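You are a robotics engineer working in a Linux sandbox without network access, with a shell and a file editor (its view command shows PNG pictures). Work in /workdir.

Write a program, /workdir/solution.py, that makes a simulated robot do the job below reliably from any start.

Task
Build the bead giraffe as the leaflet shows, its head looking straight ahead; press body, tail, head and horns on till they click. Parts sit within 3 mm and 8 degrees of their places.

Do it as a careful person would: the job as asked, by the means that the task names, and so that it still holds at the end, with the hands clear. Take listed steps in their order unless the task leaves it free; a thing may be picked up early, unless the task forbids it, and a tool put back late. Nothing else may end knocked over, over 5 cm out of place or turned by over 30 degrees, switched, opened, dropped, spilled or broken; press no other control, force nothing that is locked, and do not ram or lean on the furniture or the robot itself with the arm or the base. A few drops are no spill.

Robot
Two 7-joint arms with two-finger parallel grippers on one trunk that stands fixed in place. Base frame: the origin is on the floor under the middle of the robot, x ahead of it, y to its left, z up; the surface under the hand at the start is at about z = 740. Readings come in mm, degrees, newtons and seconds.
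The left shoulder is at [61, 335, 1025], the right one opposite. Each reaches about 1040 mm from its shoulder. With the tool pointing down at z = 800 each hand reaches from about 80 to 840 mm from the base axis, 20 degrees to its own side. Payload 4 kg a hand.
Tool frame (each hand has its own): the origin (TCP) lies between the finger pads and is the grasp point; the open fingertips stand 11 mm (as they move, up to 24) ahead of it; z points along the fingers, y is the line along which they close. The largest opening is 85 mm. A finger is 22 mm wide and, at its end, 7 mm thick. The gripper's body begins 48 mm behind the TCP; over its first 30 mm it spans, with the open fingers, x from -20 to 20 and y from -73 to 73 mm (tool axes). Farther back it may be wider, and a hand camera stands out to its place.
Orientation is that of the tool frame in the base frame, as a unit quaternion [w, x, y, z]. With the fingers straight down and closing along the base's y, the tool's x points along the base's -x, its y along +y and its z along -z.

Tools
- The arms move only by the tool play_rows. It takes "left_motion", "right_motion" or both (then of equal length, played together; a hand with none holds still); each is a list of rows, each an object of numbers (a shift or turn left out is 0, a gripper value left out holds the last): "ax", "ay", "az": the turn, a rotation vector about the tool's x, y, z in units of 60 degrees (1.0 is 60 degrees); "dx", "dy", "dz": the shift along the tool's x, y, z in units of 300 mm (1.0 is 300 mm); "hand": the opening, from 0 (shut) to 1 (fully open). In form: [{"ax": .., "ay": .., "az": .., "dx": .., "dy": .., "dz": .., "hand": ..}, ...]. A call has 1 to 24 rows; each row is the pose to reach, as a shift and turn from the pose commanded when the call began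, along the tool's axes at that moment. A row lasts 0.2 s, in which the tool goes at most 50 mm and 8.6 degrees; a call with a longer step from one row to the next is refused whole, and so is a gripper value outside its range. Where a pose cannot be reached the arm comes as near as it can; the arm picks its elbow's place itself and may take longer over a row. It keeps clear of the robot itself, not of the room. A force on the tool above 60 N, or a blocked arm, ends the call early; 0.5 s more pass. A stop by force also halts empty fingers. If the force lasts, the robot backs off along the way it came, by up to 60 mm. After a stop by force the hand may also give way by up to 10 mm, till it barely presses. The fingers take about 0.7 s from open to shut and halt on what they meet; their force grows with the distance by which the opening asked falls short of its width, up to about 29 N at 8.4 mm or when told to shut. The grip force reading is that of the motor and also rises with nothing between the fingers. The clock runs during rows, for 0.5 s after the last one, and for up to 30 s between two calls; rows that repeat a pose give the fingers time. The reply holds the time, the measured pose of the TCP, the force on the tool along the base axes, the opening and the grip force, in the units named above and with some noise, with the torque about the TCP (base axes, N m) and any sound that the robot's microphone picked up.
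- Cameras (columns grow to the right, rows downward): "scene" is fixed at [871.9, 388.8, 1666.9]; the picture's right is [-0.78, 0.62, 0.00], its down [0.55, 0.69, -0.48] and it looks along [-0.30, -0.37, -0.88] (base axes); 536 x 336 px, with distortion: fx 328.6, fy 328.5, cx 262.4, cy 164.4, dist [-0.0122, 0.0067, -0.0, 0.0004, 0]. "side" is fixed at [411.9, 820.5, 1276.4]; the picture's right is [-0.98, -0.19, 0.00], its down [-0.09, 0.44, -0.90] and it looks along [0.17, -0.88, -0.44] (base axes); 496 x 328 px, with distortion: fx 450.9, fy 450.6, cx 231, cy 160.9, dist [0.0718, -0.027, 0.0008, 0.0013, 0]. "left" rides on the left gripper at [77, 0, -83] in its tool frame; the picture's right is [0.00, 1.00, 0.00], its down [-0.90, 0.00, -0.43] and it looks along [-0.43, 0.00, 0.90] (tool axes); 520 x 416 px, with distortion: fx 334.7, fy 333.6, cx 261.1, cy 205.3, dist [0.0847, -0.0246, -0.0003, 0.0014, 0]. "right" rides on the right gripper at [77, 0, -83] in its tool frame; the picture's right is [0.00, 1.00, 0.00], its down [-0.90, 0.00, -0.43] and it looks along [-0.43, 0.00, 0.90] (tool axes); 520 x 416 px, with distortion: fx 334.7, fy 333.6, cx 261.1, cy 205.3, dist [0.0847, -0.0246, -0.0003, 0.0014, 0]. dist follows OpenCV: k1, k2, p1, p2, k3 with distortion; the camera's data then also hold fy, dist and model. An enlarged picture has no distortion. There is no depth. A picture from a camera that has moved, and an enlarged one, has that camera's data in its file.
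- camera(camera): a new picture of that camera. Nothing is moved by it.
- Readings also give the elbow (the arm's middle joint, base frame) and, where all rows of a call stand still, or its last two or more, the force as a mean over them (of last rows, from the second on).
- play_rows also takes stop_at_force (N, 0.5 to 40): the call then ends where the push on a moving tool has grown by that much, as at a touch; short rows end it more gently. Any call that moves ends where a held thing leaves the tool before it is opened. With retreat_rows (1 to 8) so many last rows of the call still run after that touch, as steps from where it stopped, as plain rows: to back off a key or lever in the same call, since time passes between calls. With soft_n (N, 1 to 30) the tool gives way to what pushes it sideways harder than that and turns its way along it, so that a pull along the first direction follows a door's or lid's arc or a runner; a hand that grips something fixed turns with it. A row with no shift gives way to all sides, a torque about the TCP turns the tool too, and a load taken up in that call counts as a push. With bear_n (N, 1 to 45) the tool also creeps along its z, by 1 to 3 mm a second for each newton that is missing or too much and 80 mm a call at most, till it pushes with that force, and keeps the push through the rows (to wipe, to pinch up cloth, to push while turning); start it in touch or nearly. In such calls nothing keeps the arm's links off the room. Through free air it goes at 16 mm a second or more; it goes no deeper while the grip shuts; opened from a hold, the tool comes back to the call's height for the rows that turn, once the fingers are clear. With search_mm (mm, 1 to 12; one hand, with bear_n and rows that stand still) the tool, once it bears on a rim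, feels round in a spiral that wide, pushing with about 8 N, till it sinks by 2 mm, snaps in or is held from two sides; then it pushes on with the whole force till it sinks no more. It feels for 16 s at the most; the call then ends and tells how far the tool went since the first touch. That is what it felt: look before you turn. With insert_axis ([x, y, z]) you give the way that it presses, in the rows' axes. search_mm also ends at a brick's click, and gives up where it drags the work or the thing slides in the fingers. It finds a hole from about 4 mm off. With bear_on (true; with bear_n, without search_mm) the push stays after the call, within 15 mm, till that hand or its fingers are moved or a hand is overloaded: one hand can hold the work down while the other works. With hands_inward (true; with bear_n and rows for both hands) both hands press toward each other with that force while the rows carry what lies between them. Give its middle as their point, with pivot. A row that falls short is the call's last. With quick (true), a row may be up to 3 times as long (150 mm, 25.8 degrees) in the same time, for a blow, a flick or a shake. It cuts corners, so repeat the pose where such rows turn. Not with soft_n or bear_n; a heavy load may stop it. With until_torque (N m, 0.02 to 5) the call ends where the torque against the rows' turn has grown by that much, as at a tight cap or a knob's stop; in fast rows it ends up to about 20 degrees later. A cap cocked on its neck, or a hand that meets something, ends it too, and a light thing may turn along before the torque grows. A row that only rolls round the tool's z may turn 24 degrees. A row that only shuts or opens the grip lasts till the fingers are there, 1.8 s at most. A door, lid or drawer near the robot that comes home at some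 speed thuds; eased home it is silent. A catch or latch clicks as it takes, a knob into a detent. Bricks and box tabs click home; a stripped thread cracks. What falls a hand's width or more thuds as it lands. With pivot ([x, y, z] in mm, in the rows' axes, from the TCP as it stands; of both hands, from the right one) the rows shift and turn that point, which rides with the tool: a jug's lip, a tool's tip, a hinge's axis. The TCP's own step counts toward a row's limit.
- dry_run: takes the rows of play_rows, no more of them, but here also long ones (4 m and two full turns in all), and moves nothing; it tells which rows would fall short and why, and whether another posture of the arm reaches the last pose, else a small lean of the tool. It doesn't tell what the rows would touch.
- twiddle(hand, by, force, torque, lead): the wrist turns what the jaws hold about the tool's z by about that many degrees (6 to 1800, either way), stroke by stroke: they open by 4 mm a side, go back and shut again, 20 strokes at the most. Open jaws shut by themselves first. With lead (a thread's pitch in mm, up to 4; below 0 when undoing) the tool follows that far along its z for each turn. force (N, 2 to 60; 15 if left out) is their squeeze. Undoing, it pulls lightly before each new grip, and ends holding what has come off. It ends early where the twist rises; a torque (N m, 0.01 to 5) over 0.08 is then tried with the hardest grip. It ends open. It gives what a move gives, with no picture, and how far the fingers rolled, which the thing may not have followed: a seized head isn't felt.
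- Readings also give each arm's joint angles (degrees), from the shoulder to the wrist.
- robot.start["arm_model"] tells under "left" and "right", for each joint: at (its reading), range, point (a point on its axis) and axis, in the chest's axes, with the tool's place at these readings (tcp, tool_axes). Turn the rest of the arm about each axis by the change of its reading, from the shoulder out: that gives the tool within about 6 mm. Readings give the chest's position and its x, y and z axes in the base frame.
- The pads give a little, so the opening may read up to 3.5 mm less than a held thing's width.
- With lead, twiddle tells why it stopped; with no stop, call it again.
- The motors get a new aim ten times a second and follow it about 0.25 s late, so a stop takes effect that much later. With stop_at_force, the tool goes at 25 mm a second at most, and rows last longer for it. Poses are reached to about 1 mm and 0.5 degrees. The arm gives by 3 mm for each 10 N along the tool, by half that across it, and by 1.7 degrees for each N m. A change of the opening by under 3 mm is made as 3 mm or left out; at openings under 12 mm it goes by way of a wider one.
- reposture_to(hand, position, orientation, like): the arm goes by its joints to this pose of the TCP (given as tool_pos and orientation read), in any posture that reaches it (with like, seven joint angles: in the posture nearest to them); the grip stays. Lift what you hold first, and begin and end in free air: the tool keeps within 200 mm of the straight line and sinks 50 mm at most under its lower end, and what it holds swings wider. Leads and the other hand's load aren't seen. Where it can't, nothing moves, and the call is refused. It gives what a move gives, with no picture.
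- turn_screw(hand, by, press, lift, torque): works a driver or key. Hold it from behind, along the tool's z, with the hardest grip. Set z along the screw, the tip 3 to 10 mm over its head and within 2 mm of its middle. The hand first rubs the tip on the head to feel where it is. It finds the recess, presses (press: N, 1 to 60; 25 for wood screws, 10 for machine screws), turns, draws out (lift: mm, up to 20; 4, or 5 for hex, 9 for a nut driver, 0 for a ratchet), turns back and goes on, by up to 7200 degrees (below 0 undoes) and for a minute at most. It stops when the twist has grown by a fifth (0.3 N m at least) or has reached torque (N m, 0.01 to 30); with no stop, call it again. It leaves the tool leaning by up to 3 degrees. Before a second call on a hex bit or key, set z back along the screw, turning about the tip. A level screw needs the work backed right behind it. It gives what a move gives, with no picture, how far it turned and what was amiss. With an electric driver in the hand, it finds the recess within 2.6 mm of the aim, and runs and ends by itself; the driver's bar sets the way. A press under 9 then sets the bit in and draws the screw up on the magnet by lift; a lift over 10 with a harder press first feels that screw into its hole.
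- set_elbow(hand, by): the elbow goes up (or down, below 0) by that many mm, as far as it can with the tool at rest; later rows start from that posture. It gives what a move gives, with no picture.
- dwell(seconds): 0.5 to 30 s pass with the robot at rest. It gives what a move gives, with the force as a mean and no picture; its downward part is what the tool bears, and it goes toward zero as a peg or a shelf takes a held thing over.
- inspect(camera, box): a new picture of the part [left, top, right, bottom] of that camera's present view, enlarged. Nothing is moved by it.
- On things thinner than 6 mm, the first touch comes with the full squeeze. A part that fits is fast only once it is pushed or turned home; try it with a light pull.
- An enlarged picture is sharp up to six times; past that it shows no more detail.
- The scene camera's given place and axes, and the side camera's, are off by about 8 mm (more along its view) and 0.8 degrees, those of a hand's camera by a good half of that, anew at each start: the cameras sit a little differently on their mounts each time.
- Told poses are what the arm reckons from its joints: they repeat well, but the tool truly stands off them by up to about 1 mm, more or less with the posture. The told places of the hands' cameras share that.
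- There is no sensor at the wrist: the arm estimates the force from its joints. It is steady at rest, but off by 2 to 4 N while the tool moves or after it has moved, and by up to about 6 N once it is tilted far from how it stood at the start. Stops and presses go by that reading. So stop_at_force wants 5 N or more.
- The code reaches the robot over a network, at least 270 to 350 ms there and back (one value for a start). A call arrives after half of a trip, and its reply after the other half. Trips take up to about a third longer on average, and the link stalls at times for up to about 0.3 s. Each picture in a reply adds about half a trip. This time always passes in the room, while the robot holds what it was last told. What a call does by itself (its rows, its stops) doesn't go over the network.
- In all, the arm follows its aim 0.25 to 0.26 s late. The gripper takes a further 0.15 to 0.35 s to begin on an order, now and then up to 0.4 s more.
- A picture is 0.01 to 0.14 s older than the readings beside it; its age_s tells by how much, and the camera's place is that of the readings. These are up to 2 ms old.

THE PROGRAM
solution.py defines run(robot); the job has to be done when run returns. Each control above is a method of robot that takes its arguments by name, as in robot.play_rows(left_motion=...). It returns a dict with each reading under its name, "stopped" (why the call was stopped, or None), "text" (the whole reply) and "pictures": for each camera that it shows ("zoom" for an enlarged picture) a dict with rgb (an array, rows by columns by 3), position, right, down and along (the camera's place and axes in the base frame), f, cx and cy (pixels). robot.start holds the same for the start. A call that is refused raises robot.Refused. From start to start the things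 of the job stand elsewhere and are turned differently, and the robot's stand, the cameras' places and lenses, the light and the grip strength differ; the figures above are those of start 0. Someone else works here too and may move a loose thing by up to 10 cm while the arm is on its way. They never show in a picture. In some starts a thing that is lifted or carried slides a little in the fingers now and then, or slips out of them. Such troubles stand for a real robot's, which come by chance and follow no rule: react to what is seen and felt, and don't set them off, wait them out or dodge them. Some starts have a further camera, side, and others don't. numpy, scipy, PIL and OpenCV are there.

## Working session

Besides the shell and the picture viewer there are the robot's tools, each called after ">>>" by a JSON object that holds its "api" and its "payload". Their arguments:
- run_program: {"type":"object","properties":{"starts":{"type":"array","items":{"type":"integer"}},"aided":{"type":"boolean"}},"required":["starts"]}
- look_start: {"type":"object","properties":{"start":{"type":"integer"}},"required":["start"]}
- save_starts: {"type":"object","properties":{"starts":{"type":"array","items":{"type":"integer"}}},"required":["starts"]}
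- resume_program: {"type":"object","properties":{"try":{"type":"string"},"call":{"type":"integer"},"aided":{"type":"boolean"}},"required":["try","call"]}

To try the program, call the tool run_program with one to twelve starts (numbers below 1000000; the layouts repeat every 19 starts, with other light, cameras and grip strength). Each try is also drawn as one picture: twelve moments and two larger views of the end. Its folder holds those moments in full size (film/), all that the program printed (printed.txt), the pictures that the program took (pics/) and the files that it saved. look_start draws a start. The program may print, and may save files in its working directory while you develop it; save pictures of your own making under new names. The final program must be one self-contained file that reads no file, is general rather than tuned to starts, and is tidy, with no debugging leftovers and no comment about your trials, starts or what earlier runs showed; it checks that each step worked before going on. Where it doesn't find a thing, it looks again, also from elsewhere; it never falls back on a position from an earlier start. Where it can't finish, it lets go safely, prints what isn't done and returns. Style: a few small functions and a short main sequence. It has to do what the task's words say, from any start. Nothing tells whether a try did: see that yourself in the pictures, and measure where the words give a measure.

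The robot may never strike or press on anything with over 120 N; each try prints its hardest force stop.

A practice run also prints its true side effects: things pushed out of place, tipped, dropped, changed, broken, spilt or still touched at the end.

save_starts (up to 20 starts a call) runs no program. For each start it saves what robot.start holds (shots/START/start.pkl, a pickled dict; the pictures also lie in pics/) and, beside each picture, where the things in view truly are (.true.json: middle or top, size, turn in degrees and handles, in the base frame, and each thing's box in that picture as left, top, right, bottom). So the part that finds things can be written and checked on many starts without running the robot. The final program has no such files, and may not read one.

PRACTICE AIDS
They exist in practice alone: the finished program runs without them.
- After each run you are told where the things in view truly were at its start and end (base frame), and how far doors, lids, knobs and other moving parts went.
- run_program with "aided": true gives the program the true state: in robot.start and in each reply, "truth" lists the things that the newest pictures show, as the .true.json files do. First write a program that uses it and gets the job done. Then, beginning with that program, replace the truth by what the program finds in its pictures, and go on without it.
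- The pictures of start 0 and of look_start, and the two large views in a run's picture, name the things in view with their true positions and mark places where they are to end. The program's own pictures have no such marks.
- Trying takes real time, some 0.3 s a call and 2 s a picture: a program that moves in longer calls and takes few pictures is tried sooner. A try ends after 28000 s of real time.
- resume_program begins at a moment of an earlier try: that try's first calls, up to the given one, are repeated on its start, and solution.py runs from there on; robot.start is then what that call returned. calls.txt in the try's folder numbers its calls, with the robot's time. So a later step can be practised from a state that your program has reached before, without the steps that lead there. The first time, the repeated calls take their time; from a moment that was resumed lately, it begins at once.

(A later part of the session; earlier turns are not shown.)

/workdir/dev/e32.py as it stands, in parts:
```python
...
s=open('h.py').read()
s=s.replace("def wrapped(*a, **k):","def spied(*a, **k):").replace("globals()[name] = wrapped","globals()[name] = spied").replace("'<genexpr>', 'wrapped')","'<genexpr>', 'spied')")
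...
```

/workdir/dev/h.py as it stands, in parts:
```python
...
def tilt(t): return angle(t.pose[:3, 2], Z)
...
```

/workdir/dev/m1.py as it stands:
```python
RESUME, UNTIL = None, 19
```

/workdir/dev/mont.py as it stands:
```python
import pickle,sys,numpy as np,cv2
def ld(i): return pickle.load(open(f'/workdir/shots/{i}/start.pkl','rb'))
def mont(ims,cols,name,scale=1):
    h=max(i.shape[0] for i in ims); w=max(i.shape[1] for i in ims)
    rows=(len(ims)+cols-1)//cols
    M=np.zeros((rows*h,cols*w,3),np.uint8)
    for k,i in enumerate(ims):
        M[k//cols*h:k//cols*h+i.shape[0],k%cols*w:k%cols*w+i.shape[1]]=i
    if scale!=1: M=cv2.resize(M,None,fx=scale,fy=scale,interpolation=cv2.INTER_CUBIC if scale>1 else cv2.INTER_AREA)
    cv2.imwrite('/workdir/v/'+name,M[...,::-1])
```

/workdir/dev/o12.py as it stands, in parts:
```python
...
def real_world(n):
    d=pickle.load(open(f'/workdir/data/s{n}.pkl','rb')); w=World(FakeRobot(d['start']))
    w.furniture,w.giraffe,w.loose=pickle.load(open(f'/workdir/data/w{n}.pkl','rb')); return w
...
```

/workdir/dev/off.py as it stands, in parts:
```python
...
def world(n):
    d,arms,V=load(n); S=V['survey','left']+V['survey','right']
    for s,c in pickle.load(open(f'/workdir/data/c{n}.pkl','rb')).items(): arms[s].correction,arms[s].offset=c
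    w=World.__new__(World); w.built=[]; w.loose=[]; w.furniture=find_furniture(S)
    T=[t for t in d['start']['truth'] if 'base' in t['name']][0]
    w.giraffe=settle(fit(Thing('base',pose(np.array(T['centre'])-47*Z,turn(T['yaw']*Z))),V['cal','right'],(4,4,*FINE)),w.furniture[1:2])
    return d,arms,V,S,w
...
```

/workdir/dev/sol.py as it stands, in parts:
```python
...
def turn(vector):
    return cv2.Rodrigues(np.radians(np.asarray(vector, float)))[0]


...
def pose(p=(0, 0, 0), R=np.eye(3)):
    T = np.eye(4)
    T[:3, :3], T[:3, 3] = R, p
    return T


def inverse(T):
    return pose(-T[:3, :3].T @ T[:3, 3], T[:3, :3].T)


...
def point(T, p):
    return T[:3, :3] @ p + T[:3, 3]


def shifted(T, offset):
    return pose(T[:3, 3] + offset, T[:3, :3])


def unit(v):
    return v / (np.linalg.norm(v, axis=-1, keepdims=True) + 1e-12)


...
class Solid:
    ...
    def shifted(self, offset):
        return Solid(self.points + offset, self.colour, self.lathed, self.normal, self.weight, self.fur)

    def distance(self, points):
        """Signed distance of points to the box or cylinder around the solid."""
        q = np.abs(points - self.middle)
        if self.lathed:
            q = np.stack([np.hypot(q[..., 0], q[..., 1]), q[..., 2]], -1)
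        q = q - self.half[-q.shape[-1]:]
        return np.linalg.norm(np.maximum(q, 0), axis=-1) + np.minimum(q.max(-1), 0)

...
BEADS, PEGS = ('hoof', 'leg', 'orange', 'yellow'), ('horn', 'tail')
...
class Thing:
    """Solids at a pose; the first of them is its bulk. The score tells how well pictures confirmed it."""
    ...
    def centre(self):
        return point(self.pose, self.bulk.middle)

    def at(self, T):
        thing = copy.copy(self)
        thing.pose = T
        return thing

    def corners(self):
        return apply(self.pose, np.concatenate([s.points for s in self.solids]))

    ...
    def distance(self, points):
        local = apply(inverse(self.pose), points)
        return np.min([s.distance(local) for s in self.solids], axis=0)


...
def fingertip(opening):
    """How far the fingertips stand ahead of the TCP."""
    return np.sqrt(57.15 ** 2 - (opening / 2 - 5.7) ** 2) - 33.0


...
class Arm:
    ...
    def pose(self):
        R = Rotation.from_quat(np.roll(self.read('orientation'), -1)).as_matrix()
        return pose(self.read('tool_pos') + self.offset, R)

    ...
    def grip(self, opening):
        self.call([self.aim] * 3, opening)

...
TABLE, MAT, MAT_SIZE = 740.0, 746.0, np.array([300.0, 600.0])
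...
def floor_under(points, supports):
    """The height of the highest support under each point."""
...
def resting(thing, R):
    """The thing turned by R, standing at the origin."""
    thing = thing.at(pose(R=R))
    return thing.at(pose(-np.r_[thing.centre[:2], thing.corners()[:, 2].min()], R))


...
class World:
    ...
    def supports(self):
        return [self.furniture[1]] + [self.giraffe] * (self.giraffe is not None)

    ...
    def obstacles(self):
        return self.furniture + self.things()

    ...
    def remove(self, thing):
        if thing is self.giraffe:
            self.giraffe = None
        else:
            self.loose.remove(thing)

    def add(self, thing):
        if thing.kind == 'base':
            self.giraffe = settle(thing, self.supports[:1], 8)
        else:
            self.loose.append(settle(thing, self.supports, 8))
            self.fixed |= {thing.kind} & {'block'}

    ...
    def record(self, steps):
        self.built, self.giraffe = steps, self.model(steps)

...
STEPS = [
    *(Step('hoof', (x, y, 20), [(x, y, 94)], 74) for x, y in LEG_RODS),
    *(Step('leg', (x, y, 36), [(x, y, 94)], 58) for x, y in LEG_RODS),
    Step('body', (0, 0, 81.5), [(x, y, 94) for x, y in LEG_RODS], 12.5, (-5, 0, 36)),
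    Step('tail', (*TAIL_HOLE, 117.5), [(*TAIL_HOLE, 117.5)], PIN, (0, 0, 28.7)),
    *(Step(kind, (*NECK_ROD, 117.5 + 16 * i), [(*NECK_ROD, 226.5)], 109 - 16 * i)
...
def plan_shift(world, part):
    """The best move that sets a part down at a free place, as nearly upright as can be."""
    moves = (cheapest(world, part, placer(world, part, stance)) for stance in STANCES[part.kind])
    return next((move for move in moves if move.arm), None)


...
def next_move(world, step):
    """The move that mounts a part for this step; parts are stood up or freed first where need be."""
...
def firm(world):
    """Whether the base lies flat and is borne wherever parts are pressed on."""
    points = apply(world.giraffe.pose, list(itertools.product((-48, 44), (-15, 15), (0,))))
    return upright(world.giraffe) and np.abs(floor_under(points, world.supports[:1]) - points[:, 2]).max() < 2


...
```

```bash
cd /workdir; cat dev/mk.sh; echo ----; cat dev/build.py; echo ----; ls dev; echo; cat dev/o12.py; echo ---; cat dev/all.sh; grep -n "def floor_under" -A14 src/*.py; grep -n "def settle" -A26 src/*.py;  grep -n "def resting" -A10 src/*.py; grep -n "def find_furniture" -A30 src/*.py
```

```text
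# usage: mk.sh [rundir call] [until]
cd /workdir
if [ -n "$2" ]; then echo "RESUME, UNTIL = '/workdir/runs/$1/cp$2.pkl', ${3:-19}" > dev/m1.py; else echo "RESUME, UNTIL = None, ${1:-19}" > dev/m1.py; fi
python3 dev/build.py h.py m1.py
----
import sys,glob
files=sorted(glob.glob('/workdir/src/*.py'))
s=''.join(open(f).read() for f in files)
open('/workdir/dev/sol.py','w').write(s)
for a in sys.argv[1:]: s+='\n\n'+open('/workdir/dev/'+a).read()
open('/workdir/solution.py','w').write(s)
compile(s,'solution.py','exec'); print(s.count('\n'),'lines')
----
D0.pkl
__pycache__
all.sh
build.py
cal0.py
ck.sh
dl.py
e.py
e30.py
e31.py
e32.py
ed.py
el.py
el2.py
fin.sh
h.py
hand_view.py
hd.py
inhand.py
ld.py
lg.sh
lib0.py
lint.py
m.py
m1.py
m2.py
m3.py
meas.py
mk.sh
mont.py
o1.py
o10.py
o11.py
o12.py
o13.py
o14.py
o15.py
o16.py
o17.py
o18.py
o19.py
o2.py
o21.py
o22.py
o23.py
o24.py
o25.py
o26.py
o27.py
o3.py
o4.py
o5.py
o6.py
o7.py
o8.py
o9.py
off.py
p0.py
r72.py
rp.py
sm.sh
sol.py
solution_049.py
t1.py
t2.py
t_common.py
t_survey.py
views0.pkl

from off import *
class FakeRobot:
    def __init__(s,start): s.start=start
def real_world(n):
    d=pickle.load(open(f'/workdir/data/s{n}.pkl','rb')); w=World(FakeRobot(d['start']))
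    w.furniture,w.giraffe,w.loose=pickle.load(open(f'/workdir/data/w{n}.pkl','rb')); return w
def desc(m):
    if not m or not m.arm: return 'NONE'
    G=m.grip.pose; mid=point(G,[0,0,fingertip(m.grip.width)])
    return f"{m.arm.side[0]} c{m.cost:.1f} w{m.grip.width:.0f} lean{angle(m.take[:3,2],-Z):.0f}/{angle(m.put[:3,2],-Z):.0f} b{angle(point(G,m.arm.mount[:3,3]),Z):.0f}"
if __name__=='__main__':
  for n in map(int,sys.argv[1:]):
    w=real_world(n); out=[]; t0=time.time(); V=len(sys.argv)==2
    if not firm(w):
        m=plan_shift(w,w.giraffe); out.append('base '+desc(m))
        if m: g=w.giraffe.at(m.put@inverse(m.grip.pose)); out[-1]+=f' by {np.linalg.norm(g.centre-w.giraffe.centre):.0f} {angle(g.pose[:3,0],w.giraffe.pose[:3,0]):.0f}'; w.giraffe=g
    import sol; sol.log=print
    def fake_shift(world,m):
        out.append(f'SHIFT {m.part.kind} {desc(m)}'); world.remove(m.part); world.add(m.part.at(m.put@inverse(m.grip.pose)))
    sol.shift=fake_shift
    for step in steps(w):
        t=time.time()
        try:
            m=next_move(w,step); w.remove(m.part)
            if V or m.cost>3: out.append(f'{step.kind} {desc(m)} t{time.time()-t:.0f}')
        except Trouble as e: out.append('TROUBLE '+str(e))
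        w.record(w.built+[step])
    print(n,'t%.0f'%(time.time()-t0),*out,sep='\n' if V else ' | ')
---
# usage: all.sh script.py
python3 $1 0 1 2 3 4 5 6 7 8 9 > /tmp/a.txt 2>&1 & python3 $1 10 11 12 13 14 15 16 17 18 > /tmp/b.txt 2>&1; wait; cat /tmp/a.txt /tmp/b.txt | tr -s ' ' | tr -d "'" | cut -c1-520
src/50_search.py:16:def floor_under(points, supports):
src/50_search.py-17-    """The height of the highest support under each point."""
src/50_search.py-18-    heights = np.full(points.shape[:-1], TABLE)
src/50_search.py-19-    for support in supports:
src/50_search.py-20-        local = apply(inverse(support.pose), points[..., :2] @ np.eye(2, 3) + support.centre[2] * Z)
src/50_search.py-21-        heights[support.bulk.distance(local) < -1] = support.centre[2] + support.bulk.half[2]
src/50_search.py-22-    return heights
src/50_search.py-23-
src/50_search.py-24-
src/50_search.py-25-def resting(thing, R):
src/50_search.py-26-    """The thing turned by R, standing at the origin."""
src/50_search.py-27-    thing = thing.at(pose(R=R))
src/50_search.py-28-    return thing.at(pose(-np.r_[thing.centre[:2], thing.corners()[:, 2].min()], R))
src/50_search.py-29-
src/50_search.py-30-
src/50_search.py:31:def settle(thing, supports, most=3.0):
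src/50_search.py-32-    """The thing as it must rest on a support, if it was seen about so."""
src/50_search.py-33-    R, half = thing.pose[:3, :3], thing.bulk.half
src/50_search.py-34-    lying = thing.bulk.lathed and abs(R[2, 2]) < 0.5
src/50_search.py-35-    up = unit(Z - R[:, 2] * R[2, 2]) if lying else max((*R.T, *-R.T), key=lambda axis: axis[2])
src/50_search.py-36-    if thing.kind not in PEGS and angle(up, Z) < (125 / half.max() if lying or not thing.bulk.lathed else 12):
src/50_search.py-37-        thing = thing.at(moved(thing.pose, np.r_[0, 0, 0, swing(up, Z)], thing.centre))
src/50_search.py-38-    gap = gap_under(thing, supports)
src/50_search.py-39-    return thing.at(shifted(thing.pose, -gap * Z)) if abs(gap) < most else thing
src/50_search.py-40-
src/50_search.py-41-
src/50_search.py-42-def gap_under(thing, supports):
src/50_search.py-43-    points = thing.corners() if thing.kind in PEGS else apply(thing.pose, thing.bulk.skin(3)[:, :3])
src/50_search.py-44-    return (points[:, 2] - floor_under(points, supports)).min()
src/50_search.py-45-
src/50_search.py-46-
src/50_search.py-47-def top_views(views, colours, area, height, known=()):
src/50_search.py-48-    """For each cell of a level grid, the share of the views that show each colour there, known things left out."""
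src/50_search.py-49-    shape = ((area[1] - area[0]) / CELL).astype(int)
src/50_search.py-50-    total = np.zeros((*shape, len(colours) + 1), np.float32)
src/50_search.py-51-    for view in views:
src/50_search.py-52-        free = 1 - view.cover([view.fingers, *known], height)
src/50_search.py-53-        images = np.dstack([view.channels[colour] * free for colour in colours] + [255 * free])
src/50_search.py-54-        total += view.ground(images, np.r_[area[0], height], CELL, shape)
src/50_search.py-55-    return np.moveaxis(total[..., :-1] / np.maximum(total[..., -1:], 300), -1, 0)
src/50_search.py-56-
src/50_search.py-57-
src/50_search.py:25:def resting(thing, R):
src/50_search.py-26-    """The thing turned by R, standing at the origin."""
src/50_search.py-27-    thing = thing.at(pose(R=R))
src/50_search.py-28-    return thing.at(pose(-np.r_[thing.centre[:2], thing.corners()[:, 2].min()], R))
src/50_search.py-29-
src/50_search.py-30-
src/50_search.py-31-def settle(thing, supports, most=3.0):
src/50_search.py-32-    """The thing as it must rest on a support, if it was seen about so."""
src/50_search.py-33-    R, half = thing.pose[:3, :3], thing.bulk.half
src/50_search.py-34-    lying = thing.bulk.lathed and abs(R[2, 2]) < 0.5
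src/50_search.py-35-    up = unit(Z - R[:, 2] * R[2, 2]) if lying else max((*R.T, *-R.T), key=lambda axis: axis[2])
src/50_search.py:133:def find_furniture(views):
src/50_search.py-134-    """Table, mat and the two leaflets, as solids."""
src/50_search.py-135-    grey, green, corner = top_view(views, GREY, TABLE + 4), top_view(views, PALE, TABLE + 4), AREA[0]
src/50_search.py-136-    rough, grey = fullest(grey - 3 * green, MAT_SIZE), grey - green > 0.5
src/50_search.py-137-    table, mat = (corner + CELL * np.argwhere(ndimage.binary_opening(mask, iterations=3)) for mask in (green > 0.7, grey))
src/50_search.py-138-    middle, _, yaw = cv2.minAreaRect(np.float32(mat[(np.abs(mat - rough) < MAT_SIZE / 2 + 14).all(1)]))
src/50_search.py-139-    things = [Thing('table', pose(), [box((*table.min(0), 600), (1300, table[:, 1].max(), TABLE))]),
src/50_search.py-140-              Thing('mat', pose((*middle, 0), turn(((yaw + 45) % 90 - 45) * Z)),
src/50_search.py-141-                    [box((*-MAT_SIZE / 2, 700), (*MAT_SIZE / 2, MAT))])]
src/50_search.py-142-    edge = middle[0] + MAT_SIZE[0] / 2
src/50_search.py-143-    first = int((edge + 12 - corner[0]) / CELL)
src/50_search.py-144-    feet = corner[0] + CELL * (first - 0.5 + grey[first:].argmax(0))
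src/50_search.py-145-    across = corner[1] + CELL * np.arange(grey.shape[1]) - middle[1]
src/50_search.py-146-    for side in (-1, 1):
src/50_search.py-147-        use = grey[first:].any(0) & (np.abs(across * side - 230) < 230)
src/50_search.py-148-        foot, slant = least_squares(lambda p: np.r_[p[0] + p[1] * across[use] - feet[use], p[1]],
src/50_search.py-149-                                    (np.median(np.r_[feet[use], edge + 30]), 0), loss='cauchy', f_scale=2).x
src/50_search.py-150-        low, high = sorted((0, 520 * side))
src/50_search.py-151-        T = pose((foot, middle[1], TABLE), turn(-np.degrees(slant) * Z) @ turn(-62 * Y))
src/50_search.py-152-        things.append(Thing('leaflet', T, [box((0, low, -200), (420, high, 0))]))
src/50_search.py-153-    return things
src/50_search.py-154-
src/50_search.py-155-
```

```bash
cd /workdir; cat dev/h.py; echo -----; cat dev/rp.py; echo ----; cat dev/off.py; echo ---; cat dev/ed.py; ls runs/049_start84; ls data | head -50 | tr '\n' ' '
```

```text
import pickle, sys, time, os, traceback
np.set_printoptions(precision=1, suppress=True, linewidth=200)
cv2.setNumThreads(1)
LOG = None
def log(*a):
    global LOG
    LOG = LOG or open('log.txt', 'w')
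    print(*a, file=LOG, flush=True)
class Proxy:
    def __init__(s, robot, n=0):
        s.robot, s.n, s.start, s.Refused, s.last = robot, n, robot.start, robot.Refused, robot.start
    def __getattr__(s, name):
        def f(**k):
            st = [x.name for x in traceback.extract_stack()[:-1] if x.name not in ('call', 'follow', 'picture', '<listcomp>', '<genexpr>', 'spied')]
            st = st[st.index('run') + 1:] if 'run' in st else st
            try: r = getattr(s.robot, name)(**k)
            except s.Refused as e:
                s.n += 1; log(s.n, 'REFUSED', name, '>'.join(st[-3:]), e); raise
            s.n += 1
            if name == 'play_rows':
                side = 'left' if 'left_motion' in k else 'right'
                extra = [l for l in r['text'].split('\n') if l and not l.startswith(('time', 'left_', 'right_', 'chest', 'truth', 'left joints', 'right joints'))]
                log(s.n, 't%.0f' % r['time'], '>'.join(st[-3:]), side[0], len(k[side + '_motion']), np.array(r[side + '_tool_pos']), 'F', np.array(r[side + '_contact_force']), 'o', r[side + '_opening'], 'J' + ','.join('%.0f' % q for q in r[side + '_joint angles']), '|'.join(e for e in extra if not e.startswith('stops so far'))[:260])
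                s.last = r
            elif name == 'dry_run':
                if 'fall short' in r['text']: log(s.n, 'dry', '>'.join(st[-3:]), r['text'][:200].replace('\n', ' '))
            else: log(s.n, name, '>'.join(st[-3:]), r['text'][:0])
            if r.get('truth'): s.truth = r['truth']
            return r
        return f
def pack(t):
    if t is None: return None
    return (t.kind, t.pose, t.score, None if t.shape is SHAPES.get(t.kind) else [(s.points, s.colour, s.lathed, s.normal, s.weight, s.fur) for s in t.shape])
def unpack(d):
    if d is None: return None
    t = Thing(d[0], d[1], d[3] and [Solid(*s) for s in d[3]]); t.score = d[2]; return t
ARM_KEYS = 'offset aim readings mount lens correction white source tried width'.split()
def save(world, tag):
    n = world.arms[0].robot.n
    d = dict(n=n, tag=tag, furniture=list(map(pack, world.furniture)), giraffe=pack(world.giraffe), loose=list(map(pack, world.loose)),
             built=[STEPS.index(s) for s in world.built], misc={k: getattr(world, k) for k in ('fixed', 'clicked', 'calibrated')}, busy=world.arms.index(world.busy), start={k: v for k, v in START.items() if k != 'truth'},
             arms=[{**{k: getattr(a, k) for k in ARM_KEYS}, 'load': pack(a.load), 'reading': {k: v for k, v in a.reading.items() if k != 'pictures'}} for a in world.arms])
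    pickle.dump(d, open(f'cp{n}.pkl', 'wb')); log('CHECKPOINT', n, tag)
def restore(robot, path):
    global START
    d = pickle.load(open(path, 'rb')); START = d['start']
    p = Proxy(robot, d['n']) if robot else Proxy(type('R', (), dict(start=START, Refused=Exception)), d['n'])
    p.start = START; w = World(p)
    w.furniture, w.giraffe, w.loose = list(map(unpack, d['furniture'])), unpack(d['giraffe']), list(map(unpack, d['loose']))
    w.built = [STEPS[i] for i in d['built']]; w.__dict__.update(d.get('misc', dict(calibrated=True))); w.busy = w.arms[d.get('busy', 1)]
    for a, s in zip(w.arms, d['arms']):
        a.__dict__.update(s); a.load = unpack(s['load'])
    return w
def fresh(robot):
    global START
    START = robot.start
    return World(Proxy(robot))
def tilt(t): return angle(t.pose[:3, 2], Z)
def yaw(t): return np.degrees(np.arctan2(t.pose[1, 0], t.pose[0, 0]))
def show(t): return f'{t.kind}{t.centre} y{yaw(t):.1f} t{tilt(t):.1f} s{t.score:.2f}'
def desc(m):
    if not m or not m.arm: return 'NONE'
    G = m.grip.pose; mid = point(G, [0, 0, fingertip(m.grip.width)])
    return f"{m.arm.side[0]} c{m.cost:.1f} w{m.grip.width:.0f} tip{mid} lean{angle(m.take[:3,2],-Z):.0f}/{angle(m.put[:3,2],-Z):.0f} b{angle(point(G,m.arm.mount[:3,3]),Z):.0f} {show(m.part)}"
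def overlay(view, things, others=(), name=''):
    im = np.clip(view.rgb * 1.3 / view.arm.white, 0, 255).astype(np.uint8)
    for t in things:
        E = edges_of(t, view, 1.5, others)
        for p, o, s, w in zip(view.project(E.place)[0], E.offset, E.strength, E.weight):
            if w > 0: cv2.circle(im, (int(round(p[0])), int(round(p[1]))), 1, (0, 0, 255) if s > .3 and abs(o) < .6 else (255, 0, 255), -1)
    os.makedirs('ov', exist_ok=True)
    cv2.imwrite(f'ov/{view.n:04d}{name}.jpg', im[..., ::-1])
_picture = Arm.picture
def picture(self, box):
    v = _picture(self, box); v.n = self.robot.n; return v
Arm.picture = picture
_fit = fit
def fit(thing, views, reaches, *a, **k):
    t = _fit(thing, views, reaches, *a, **k)
    caller = sys._getframe(1).f_code.co_name
    if len(views) == 1 and caller not in ('judged', '<lambda>', '<genexpr>', '<listcomp>', 'find_base'):
        others = k.get('others', a[2] if len(a) > 2 else ())
        d = inverse(thing.pose) @ t.pose
        log('  fit', caller, show(t), 'moved', (t.centre - thing.centre).round(2), turn_of(t.pose[:3, :3] @ thing.pose[:3, :3].T), 'match %.2f' % match(t, views, others))
        overlay(views[0], [t], others)
    return t
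def spy(name, after=None):
    f = globals()[name]
    def spied(*a, **k):
        t = time.process_time(); r = f(*a, **k)
        if after: log('  ' + name, 'cpu%.0f' % (time.process_time() - t), after(r, *a))
        return r
    globals()[name] = spied
spy('plan_mount', lambda r, *a: desc(r))
spy('plan_shift', lambda r, *a: desc(r))
def report(world):
    log('giraffe', show(world.giraffe), 'missing', dict(world.missing()))
    for t in world.loose: log('   ', show(t))
    for a in world.arms: log(a.side, a.offset, a.correction[:3, 3], turn_of(a.correction[:3, :3]).round(2))
_persist = persist
def persist(world, task, *a):
    if task is build and a[0] in world.built: return None
    if task is prepare and world.built: return None
    if task is build and len(world.built) >= UNTIL: return Trouble('stop')
    r = _persist(world, task, *a)
    if task in (build, prepare) and world.giraffe: save(world, f'{len(world.built)} {a[0].kind if a else "prepared"}')
    return r
_take_stock = World.take_stock
def take_stock(self, views):
    _take_stock(self, views); report(self); save(self, 'looked')
World.take_stock = take_stock
_look_closer = World.look_closer
def look_closer(self, place, size=130):
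    before = list(self.loose); _look_closer(self, place, size)
    log('CLOSER', place, size, 'out', [show(t) for t in before if t not in self.loose], 'in', [show(t) for t in self.loose if t not in before])
World.look_closer = look_closer
def run(robot):
    t0 = time.time()
    world = restore(robot, RESUME) if RESUME else fresh(robot)
    try:
        faults = [*assemble(world), persist(world, withdraw)]
        print('; '.join(f'Not done: {fault}' for fault in faults if fault) or 'The giraffe is built.')
    except Exception:
        log(traceback.format_exc()); print(traceback.format_exc()[-300:])
    import resource
    log('END real', round(time.time() - t0), 'cpu', round(time.process_time()), 'MB', resource.getrusage(0).ru_maxrss // 1000)
def true_of(arm, t):
    c = point(t.pose, [0, 0, 72.5]) if t.kind == 'body' else t.centre
    near = [x for x in getattr(arm.robot, '__dict__', {}).get('truth', []) if np.linalg.norm(np.array(x['centre']) - c) < 15]
    return near and (np.array(near[0]['centre']) - c, near[0]['tilt'], near[0]['yaw'])
_zoom = Arm.zoom
def zoom(self, target, size):
    self.last = _zoom(self, target, size); return self.last
Arm.zoom = zoom
_sight_load = sight_load
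def sight_load(world, arm, step):
    before = arm.load
    try: _sight_load(world, arm, step)
    finally:
        v = arm.last; H = arm.pose; ax = np.c_[np.cross(H[:3, 1], Z), H[:3, 1], Z]
        mouth = (np.subtract(step.mates, step.seat) - step.entry * Z).mean(0)
        tb, ta = true_of(arm, before.at(H @ before.pose)), true_of(arm, arm.held(H))
        log('LOAD', step.kind, v.n, 'mouth', ((point(H @ arm.load.pose, mouth) - point(H @ before.pose, mouth)) @ ax).round(1),
            'turn', (turn_of((H @ arm.load.pose)[:3, :3] @ (H @ before.pose)[:3, :3].T) @ ax).round(1), 'm %.2f' % match(arm.held(H), [v]),
            *(('true-before', tb[0] @ ax, 'after', ta[0] @ ax, 'tilt', tb[1], 'est %.1f' % tilt(arm.held(H))) if tb and ta else ()))
        os.makedirs('dump', exist_ok=True)
        pickle.dump(dict(rgb=v.rgb, told=v.told, f=v.f, centre=v.centre, H=H, opening=arm.opening, white=arm.white, correction=arm.correction, offset=arm.offset, before=pack(before), after=pack(arm.load),
                         giraffe=pack(world.giraffe), step=STEPS.index(step), truth=tb), open(f'dump/{v.n:04d}.pkl', 'wb'))
_trouble_init = Trouble.__init__
def trouble_init(self, message, *a, **k):
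    _trouble_init(self, message, *a, **k); log('TROUBLE', message)
Trouble.__init__ = trouble_init
_white_of = white_of
def white_of(views):
    w = _white_of(views); log('WHITE', w.round(2).tolist()); return w
_line_up = line_up
def line_up(world, arm, step, home):
    log('LINEUP', step.kind); return _line_up(world, arm, step, home)
-----
"""offline replay of a run's own pictures"""
from off import *
import json, glob, sol
def pic(run,n):
    d=json.load(open(f'/workdir/runs/{run}/pics/{n:03d}_zoom.json')); d['rgb']=cv2.imread(f'/workdir/runs/{run}/pics/{n:03d}_zoom.png')[...,::-1].copy(); return d
def numbers(run): return sorted(int(f.split('/')[-1].split('_')[0]) for f in glob.glob(f'/workdir/runs/{run}/pics/*_zoom.json'))
def view(run,n,arm,opening=85):
    c=pic(run,n); arm.pose=shifted(camera_pose(c)@inverse(MOUNT),arm.offset); arm.opening=opening; v=View(c,arm); v.n=n; return v
def surveys(run):
    """lists of picture numbers of each survey: (left, right)"""
    ns=numbers(run); s=set(ns); out=[]; cur=[]
    info={n:json.load(open(f'/workdir/runs/{run}/pics/{n:03d}_zoom.json')) for n in ns}
    for n,m in zip(ns,ns[1:]):
        if np.allclose(info[n]['position'],info[m]['position'],atol=1.5) and abs(info[n]['f']-info[m]['f'])<2 and info[n]['cx']-info[m]['cx']>250: cur+=[n,m]
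        elif cur and n!=cur[-1]: out.append(cur); cur=[]
    if cur: out.append(cur)
    return [([n for n in c if info[n]['position'][1]>0],[n for n in c if info[n]['position'][1]<0]) for c in out]
def replay(run):
    path=f'/workdir/data/r_{run}.pkl'
    arms=[A(),A()]; L,R=surveys(run)[0]; views=[]
    for arm,ns in zip(arms,(L,R)):
        own=[view(run,n,arm) for n in ns]; arm.white=white_of(own); views+=[v.develop() for v in own]
    w=World.__new__(World); w.arms=arms; w.built=[]; w.loose=[]; w.fixed={'base'}
    if os.path.exists(path):
        w.furniture,w.giraffe,cs=pickle.load(open(path,'rb'))
        for a,c in zip(arms,cs): a.correction,a.offset=c
        return w,views
    rest=[n for n in numbers(run) if n>R[-1]][:14]
    base,furniture,places=find_base(views,SHAPES['base']),find_furniture(views),[]
    ys=[pic(run,n)['position'][1] for n in rest]
    for arm,ns in zip(arms,(rest[:7],rest[7:])):
        close=[view(run,n,arm) for n in ns]
        base=calibrate(arm,base,close,furniture[1:2]); places.append(base.centre); print('cal',ns,round(match(base,close),2))
    for arm,place in zip(arms,places): arm.offset=np.mean(places,0)-place
    w.furniture,w.giraffe=find_furniture(views),base.at(shifted(base.pose,arm.offset))
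    pickle.dump((w.furniture,w.giraffe,[(a.correction,a.offset) for a in arms]),open(path,'wb'))
    return w,views
def show(t): return f'{t.kind}{t.centre.round()} y{yaw(t):.0f} t{tilt(t):.0f} s{t.score:.2f}'
if __name__=='__main__':
    run=sys.argv[1]; w,views=replay(run); print([a.white for a in w.arms])
    _rec=sol.recognise
    def rec(g,v,o,s):
        t=_rec(g,v,o,s); print('  rec',Counter(x.kind for x in g).most_common(),t and show(t)); return t
    sol.recognise=rec
    w.interpret(views,AREA)
    print(w.missing()); print([s.round() for s in w.footprints(views,AREA).spots()])
----
import os; os.environ['OMP_NUM_THREADS']=os.environ['OPENBLAS_NUM_THREADS']='1'
import pickle,sys,time; sys.path.insert(0,'/workdir/dev')
from mont import *
from sol import *
cv2.setNumThreads(1)
np.set_printoptions(precision=2,suppress=True,linewidth=200)
class A:
    def __init__(s): s.correction=np.eye(4); s.white=np.ones(3); s.opening=85; s.offset=np.zeros(3); s.pose=pose()
    fingers=Arm.fingers
MOUNT=pose((77,0,-83),np.array([[0,1,0],[-.902,0,-.432],[-.432,0,.902]]).T)
def load(n):
    d=pickle.load(open(f'/workdir/data/s{n}.pkl','rb')); arms={'left':A(),'right':A()}; V={}
    for t,s,c in d['log']:
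        arms[s].pose=camera_pose(c)@inverse(MOUNT); V.setdefault((t,s),[]).append(View(c,arms[s]))
    for s,a in arms.items():
        a.white=white_of(V['survey',s])
        for v in V['survey',s]+V['cal',s]: v.develop()
    return d,arms,V
def draw(view,things,gain=1.4,reach=1.5,others=()):
    im=np.clip(view.rgb*gain/view.arm.white,0,255).astype(np.uint8)
    for t in things:
        E=edges_of(t,view,reach,others)
        for p,o,s,w in zip(view.project(E.place)[0],E.offset,E.strength,E.weight):
            if w>0: im[int(round(p[1])),int(round(p[0]))]=(0,0,255) if s>0 and abs(o)<.6 else (255,0,255)
    return im
def tilt(t): return angle(t.pose[:3,2],Z)
def yaw(t): return np.degrees(np.arctan2(t.pose[1,0],t.pose[0,0]))
def world(n):
    d,arms,V=load(n); S=V['survey','left']+V['survey','right']
    for s,c in pickle.load(open(f'/workdir/data/c{n}.pkl','rb')).items(): arms[s].correction,arms[s].offset=c
    w=World.__new__(World); w.built=[]; w.loose=[]; w.furniture=find_furniture(S)
    T=[t for t in d['start']['truth'] if 'base' in t['name']][0]
    w.giraffe=settle(fit(Thing('base',pose(np.array(T['centre'])-47*Z,turn(T['yaw']*Z))),V['cal','right'],(4,4,*FINE)),w.furniture[1:2])
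    return d,arms,V,S,w
def check(n,d,w):
    nb=0; left=list(w.loose); out=[]; errs=[]
    for t in d['start']['truth']:
        k=t['name'].split()[0 if 'bead' in t['name'] else 1]
        if k=='base': continue
        if k=='neck': k=['orange','yellow'][nb%2]; nb+=1
        c=lambda x: point(x.pose,[0,0,72.5]) if x.kind=='body' and tilt(x)<10 else x.centre
        if k=='body': m=[x for x in left if x.kind==k]
        else: m=[x for x in left if x.kind==k and np.linalg.norm(x.centre-t['centre'])<6]
        if not m: out.append(f"MISSING {k} {t['centre']} {t['tilt']}"); continue
        x=m[0]; left.remove(x); ti=tilt(x); ti=min(ti,180-ti)
        if k!='body': errs.append(np.linalg.norm(x.centre-t['centre']))
        if abs(ti-min(t['tilt'],180-t["tilt"]))>12 or x.score<.5: out.append(f"{k} tilt {ti:.0f}/{t['tilt']} s{x.score:.2f}")
    print(n,'err max %.1f mean %.1f'%(max(errs),np.mean(errs)),out,'|',' '.join(f"{x.kind}({x.score:.2f},{tilt(x):.0f})"+('' if x.kind in('head','horn','tail','block') else str(x.centre.round())) for x in left))
def beads(d):
    nb=0
    for t in d['start']['truth']:
        k=t['name'].split()[0]
        if k=='neck': k=['orange','yellow'][nb%2]; nb+=1
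        if k in BEADS: th=Thing(k,pose()); yield th.at(pose(t['centre']-th.bulk.middle)),t['tilt']
def crops(views,place,things,size=90,out=200,count=7,gain=1.4):
    ims=[]; place=np.array(place,float)
    for v in best_views(views,place,count):
        p,q=v.project(place); k=out/(size*v.f/q[2])
        M=np.array([[k,0,out/2-k*p[0]],[0,k,out/2-k*p[1]]])
        im=cv2.warpAffine(np.clip(v.rgb*gain/v.arm.white,0,255).astype(np.uint8),M,(out,out),flags=cv2.INTER_CUBIC)
        for t in things:
            if t.distance(place)>size: continue
            E=edges_of(t,v,1.5)
            for u,o,s,w in zip(v.project(E.place)[0]@M[:,:2].T+M[:,2],E.offset,E.strength,E.weight):
                if w>0 and 0<u[0]<out-1 and 0<u[1]<out-1: cv2.circle(im,(int(round(u[0])),int(round(u[1]))),0,(0,0,255) if s>.3 and abs(o)<.8 else (255,0,255),-1)
        ims.append(im)
    return ims+[np.zeros((out,out,3),np.uint8)]*(count-len(ims))
---
def sub(path, old, new, n=1):
    path='/workdir/src/'+path
    s=open(path).read(); assert s.count(old)==n, (path, old[:60], s.count(old))
    open(path,'w').write(s.replace(old,new))
def block(path, start, end, new):
    """replace from the line starting with start up to (not including) end"""
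    path='/workdir/src/'+path
    s=open(path).read(); i=s.index(start); j=s.index(end,i+1) if end else len(s)
    open(path,'w').write(s[:i]+new+s[j:])
calls.txt
film
film.png
pics
printed.txt
solution.py
c0.pkl c1.pkl c10.pkl c11.pkl c12.pkl c13.pkl c14.pkl c15.pkl c16.pkl c17.pkl c18.pkl c2.pkl c3.pkl c4.pkl c5.pkl c6.pkl c7.pkl c8.pkl c9.pkl r_046_start61.pkl r_046_start67.pkl s0.pkl s1.pkl s10.pkl s11.pkl s12.pkl s13.pkl s14.pkl s15.pkl s16.pkl s17.pkl s18.pkl s2.pkl s3.pkl s4.pkl s5.pkl s6.pkl s7.pkl s8.pkl s9.pkl w0.pkl w1.pkl w10.pkl w11.pkl w12.pkl w13.pkl w14.pkl w15.pkl w16.pkl w17.pkl 
```

```bash
cd /workdir/dev; cat > o30.py <<'EOF'
"""dropped parts that have come to rest against something: is there a way on?"""
from o12 import *
import sol
def dropped(w, kind, against, rng):
    lying = kind in PEGS or rng.random() < 0.7
    R = turn(rng.uniform(0, 360) * Z) @ (turn((78 if kind == 'tail' else 83 if kind == 'horn' else 90) * Y) if lying else np.eye(3))
    part = resting(Thing(kind, pose()), R)
    target = dict(mat=w.furniture[1], base=w.giraffe, block=[t for t in w.loose if t.kind == 'block'][0], leaflet=w.furniture[2 + rng.integers(2)])[against]
    for _ in range(200):
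        if against == 'leaflet':
            c = point(target.pose, [0, 0, 0]); c[1] = rng.uniform(-330, 330); d = -X; far = 30; target = w.furniture[2 + (c[1] > target.pose[1, 3])]
        else:
            c = target.centre.copy(); d = turn(rng.uniform(0, 360) * Z) @ X; far = 330 if against == 'mat' else 130
        prev = None
        for r in np.arange(far, -20, -0.5):
            p = c + r * d; p[2] = TABLE if against in ('mat', 'leaflet') else floor_under(p[None], w.supports[:1])[0]
            t = part.at(shifted(part.pose, p))
            if target.distance(t.corners()[::3] + 0.3 * Z).min() < 0.2: break
            prev = t
        if prev and all(o.distance(prev.corners() + 0.3 * Z).min() > 0 for o in w.obstacles()) and 300 < prev.centre[0]: return prev
if __name__ == '__main__':
    tally = Counter(); t0 = time.time()
    for n in map(int, sys.argv[1:]):
        rng = np.random.default_rng(n)
        for kind, i in (('horn', -1), ('tail', 9), ('yellow', 13), ('hoof', 2), ('leg', 6)):
            for against in ('mat', 'base', 'block', 'leaflet'):
                if against != 'mat' and rng.random() < 0.5: continue
                w = real_world(n); w.loose = [t for t in w.loose if t.kind == 'block']
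                if not firm(w):
                    m = plan_shift(w, w.giraffe); w.giraffe = w.giraffe.at(m.put @ inverse(m.grip.pose))
                w.record(STEPS[:i]); part = dropped(w, kind, against, rng)
                if part is None: continue
                w.loose.append(part); out = []
                def fake_shift(world, m):
                    out.append(f'SHIFT {m.part.kind}'); world.remove(m.part); world.add(m.part.at(m.put @ inverse(m.grip.pose)))
                sol.shift = fake_shift
                if hasattr(sol, 'plan_shove'):
                    def fake_shove(world, s):
                        way = s.end[:3, 3] - s.start[:3, 3]
                        out.append(f'SHOVE c{s.cost:.1f} {unit(way).round(1)} z{point(s.start, fingertip(0) * Z)[2]:.1f}'); world.remove(s.part); world.add(s.part.at(shifted(s.part.pose, sol.SHOVE * unit(way))))
                    sol.shove = fake_shove
                try: m = next_move(w, STEPS[i]); ok = True
                except Trouble as e: ok = False; out.append(str(e))
                tally[against, kind, ok] += 1
                if not ok or any('SHOVE' in o for o in out): print(n, kind, against, part.centre.round(), f't{tilt(part):.0f} y{np.degrees(np.arctan2(part.pose[1,2],part.pose[0,2])):.0f}', out, flush=True)
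    print(sorted(tally.items()), 't%.0f' % (time.time() - t0))
EOF
(timeout 550 python3 o30.py 0 2 4 6 8 > /tmp/a.txt 2>&1 & timeout 550 python3 o30.py 1 3 5 7 9 > /tmp/b.txt 2>&1; wait); cat /tmp/a.txt /tmp/b.txt | cut -c1-900
```

```text
0 horn mat [768.  -5. 747.] t83 y-131 ['no grasp was found for the horn']
2 horn mat [818.  57. 747.] t83 y94 ['no grasp was found for the horn']
2 horn base [617.  32. 753.] t83 y-98 ['no grasp was found for the horn']
2 tail base [ 525. -112.  755.] t78 y152 ['no grasp was found for the tail']
2 hoof leaflet [ 836. -250.  750.] t90 y31 ['no grasp was found for the hoof']
4 horn mat [835.  77. 747.] t83 y-20 ['no grasp was found for the horn']
4 tail mat [832. -18. 749.] t78 y-46 ['no grasp was found for the tail']
4 tail leaflet [845. 309. 749.] t78 y-6 ['no grasp was found for the tail']
6 tail mat [794. 262. 749.] t78 y-115 ['no grasp was found for the tail']
6 tail base [ 570. -111.  755.] t78 y156 ['no grasp was found for the tail']
6 yellow base [697. -94. 758.] t90 y112 ['no grasp was found for the yellow']
8 horn mat [ 736. -402.  747.] t83 y118 ['no grasp was found for the horn']
[(('base', 'hoof', True), 3), (('base', 'horn', False), 1), (('base', 'horn', True), 1), (('base', 'leg', True), 2), (('base', 'tail', False), 2), (('base', 'yellow', False), 1), (('base', 'yellow', True), 3), (('block', 'hoof', True), 1), (('block', 'horn', True), 3), (('block', 'leg', True), 1), (('block', 'tail', True), 2), (('leaflet', 'hoof', False), 1), (('leaflet', 'hoof', True), 2), (('leaflet', 'horn', True), 1), (('leaflet', 'leg', True), 3), (('leaflet', 'tail', False), 1), (('leaflet', 'tail', True), 1), (('leaflet', 'yellow', True), 3), (('mat', 'hoof', True), 2), (('mat', 'horn', False), 4), (('mat', 'horn', True), 1), (('mat', 'leg',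 True), 3), (('mat', 'tail', False), 2), (('mat', 'tail', True), 3), (('mat', 'yellow', True), 2)] t222
1 horn leaflet [769.  33. 747.] t83 y147 ['no grasp was found for the horn']
1 tail base [ 339. -102.  749.] t78 y109 ['no grasp was found for the tail']
3 horn mat [ 762. -352.  747.] t83 y31 ['no grasp was found for the horn']
3 horn base [523.  14. 753.] t83 y34 ['no grasp was found for the horn']
3 tail base [519. -69. 755.] t78 y155 ['no grasp was found for the tail']
3 tail leaflet [ 833. -329.  749.] t78 y105 ['no grasp was found for the tail']
5 horn mat [ 454. -110.  747.] t83 y-70 ['no grasp was found for the horn']
5 tail mat [769. -48. 749.] t78 y147 ['no grasp was found for the tail']
5 tail leaflet [797.  -5. 749.] t78 y-56 ['no grasp was found for the tail']
9 horn mat [453. -15. 747.] t83 y-47 ['no grasp was found for the horn']
9 horn base [592.  72. 753.] t83 y-102 ['no grasp was found for the horn']
9 tail mat [788. 110. 749.] t78 y23 ['no grasp was found for the tail']
9 tail base [501. 184. 755.] t78 y-6 ['no grasp was found for the tail']
[(('base', 'hoof', True), 2), (('base', 'horn', False), 2), (('base', 'leg', True), 2), (('base', 'tail', False), 3), (('base', 'yellow', True), 3), (('block', 'hoof', True), 2), (('block', 'horn', True), 1), (('block', 'leg', True), 4), (('block', 'tail', True), 3), (('block', 'yellow', True), 1), (('leaflet', 'hoof', True), 4), (('leaflet', 'horn', False), 1), (('leaflet', 'horn', True), 1), (('leaflet', 'leg', True), 2), (('leaflet', 'tail', False), 2), (('mat', 'hoof', True), 3), (('mat', 'horn', False), 3), (('mat', 'horn', True), 2), (('mat', 'leg', True), 4), (('mat', 'tail', False), 2), (('mat', 'tail', True), 3), (('mat', 'yellow', True), 5)] t209
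```

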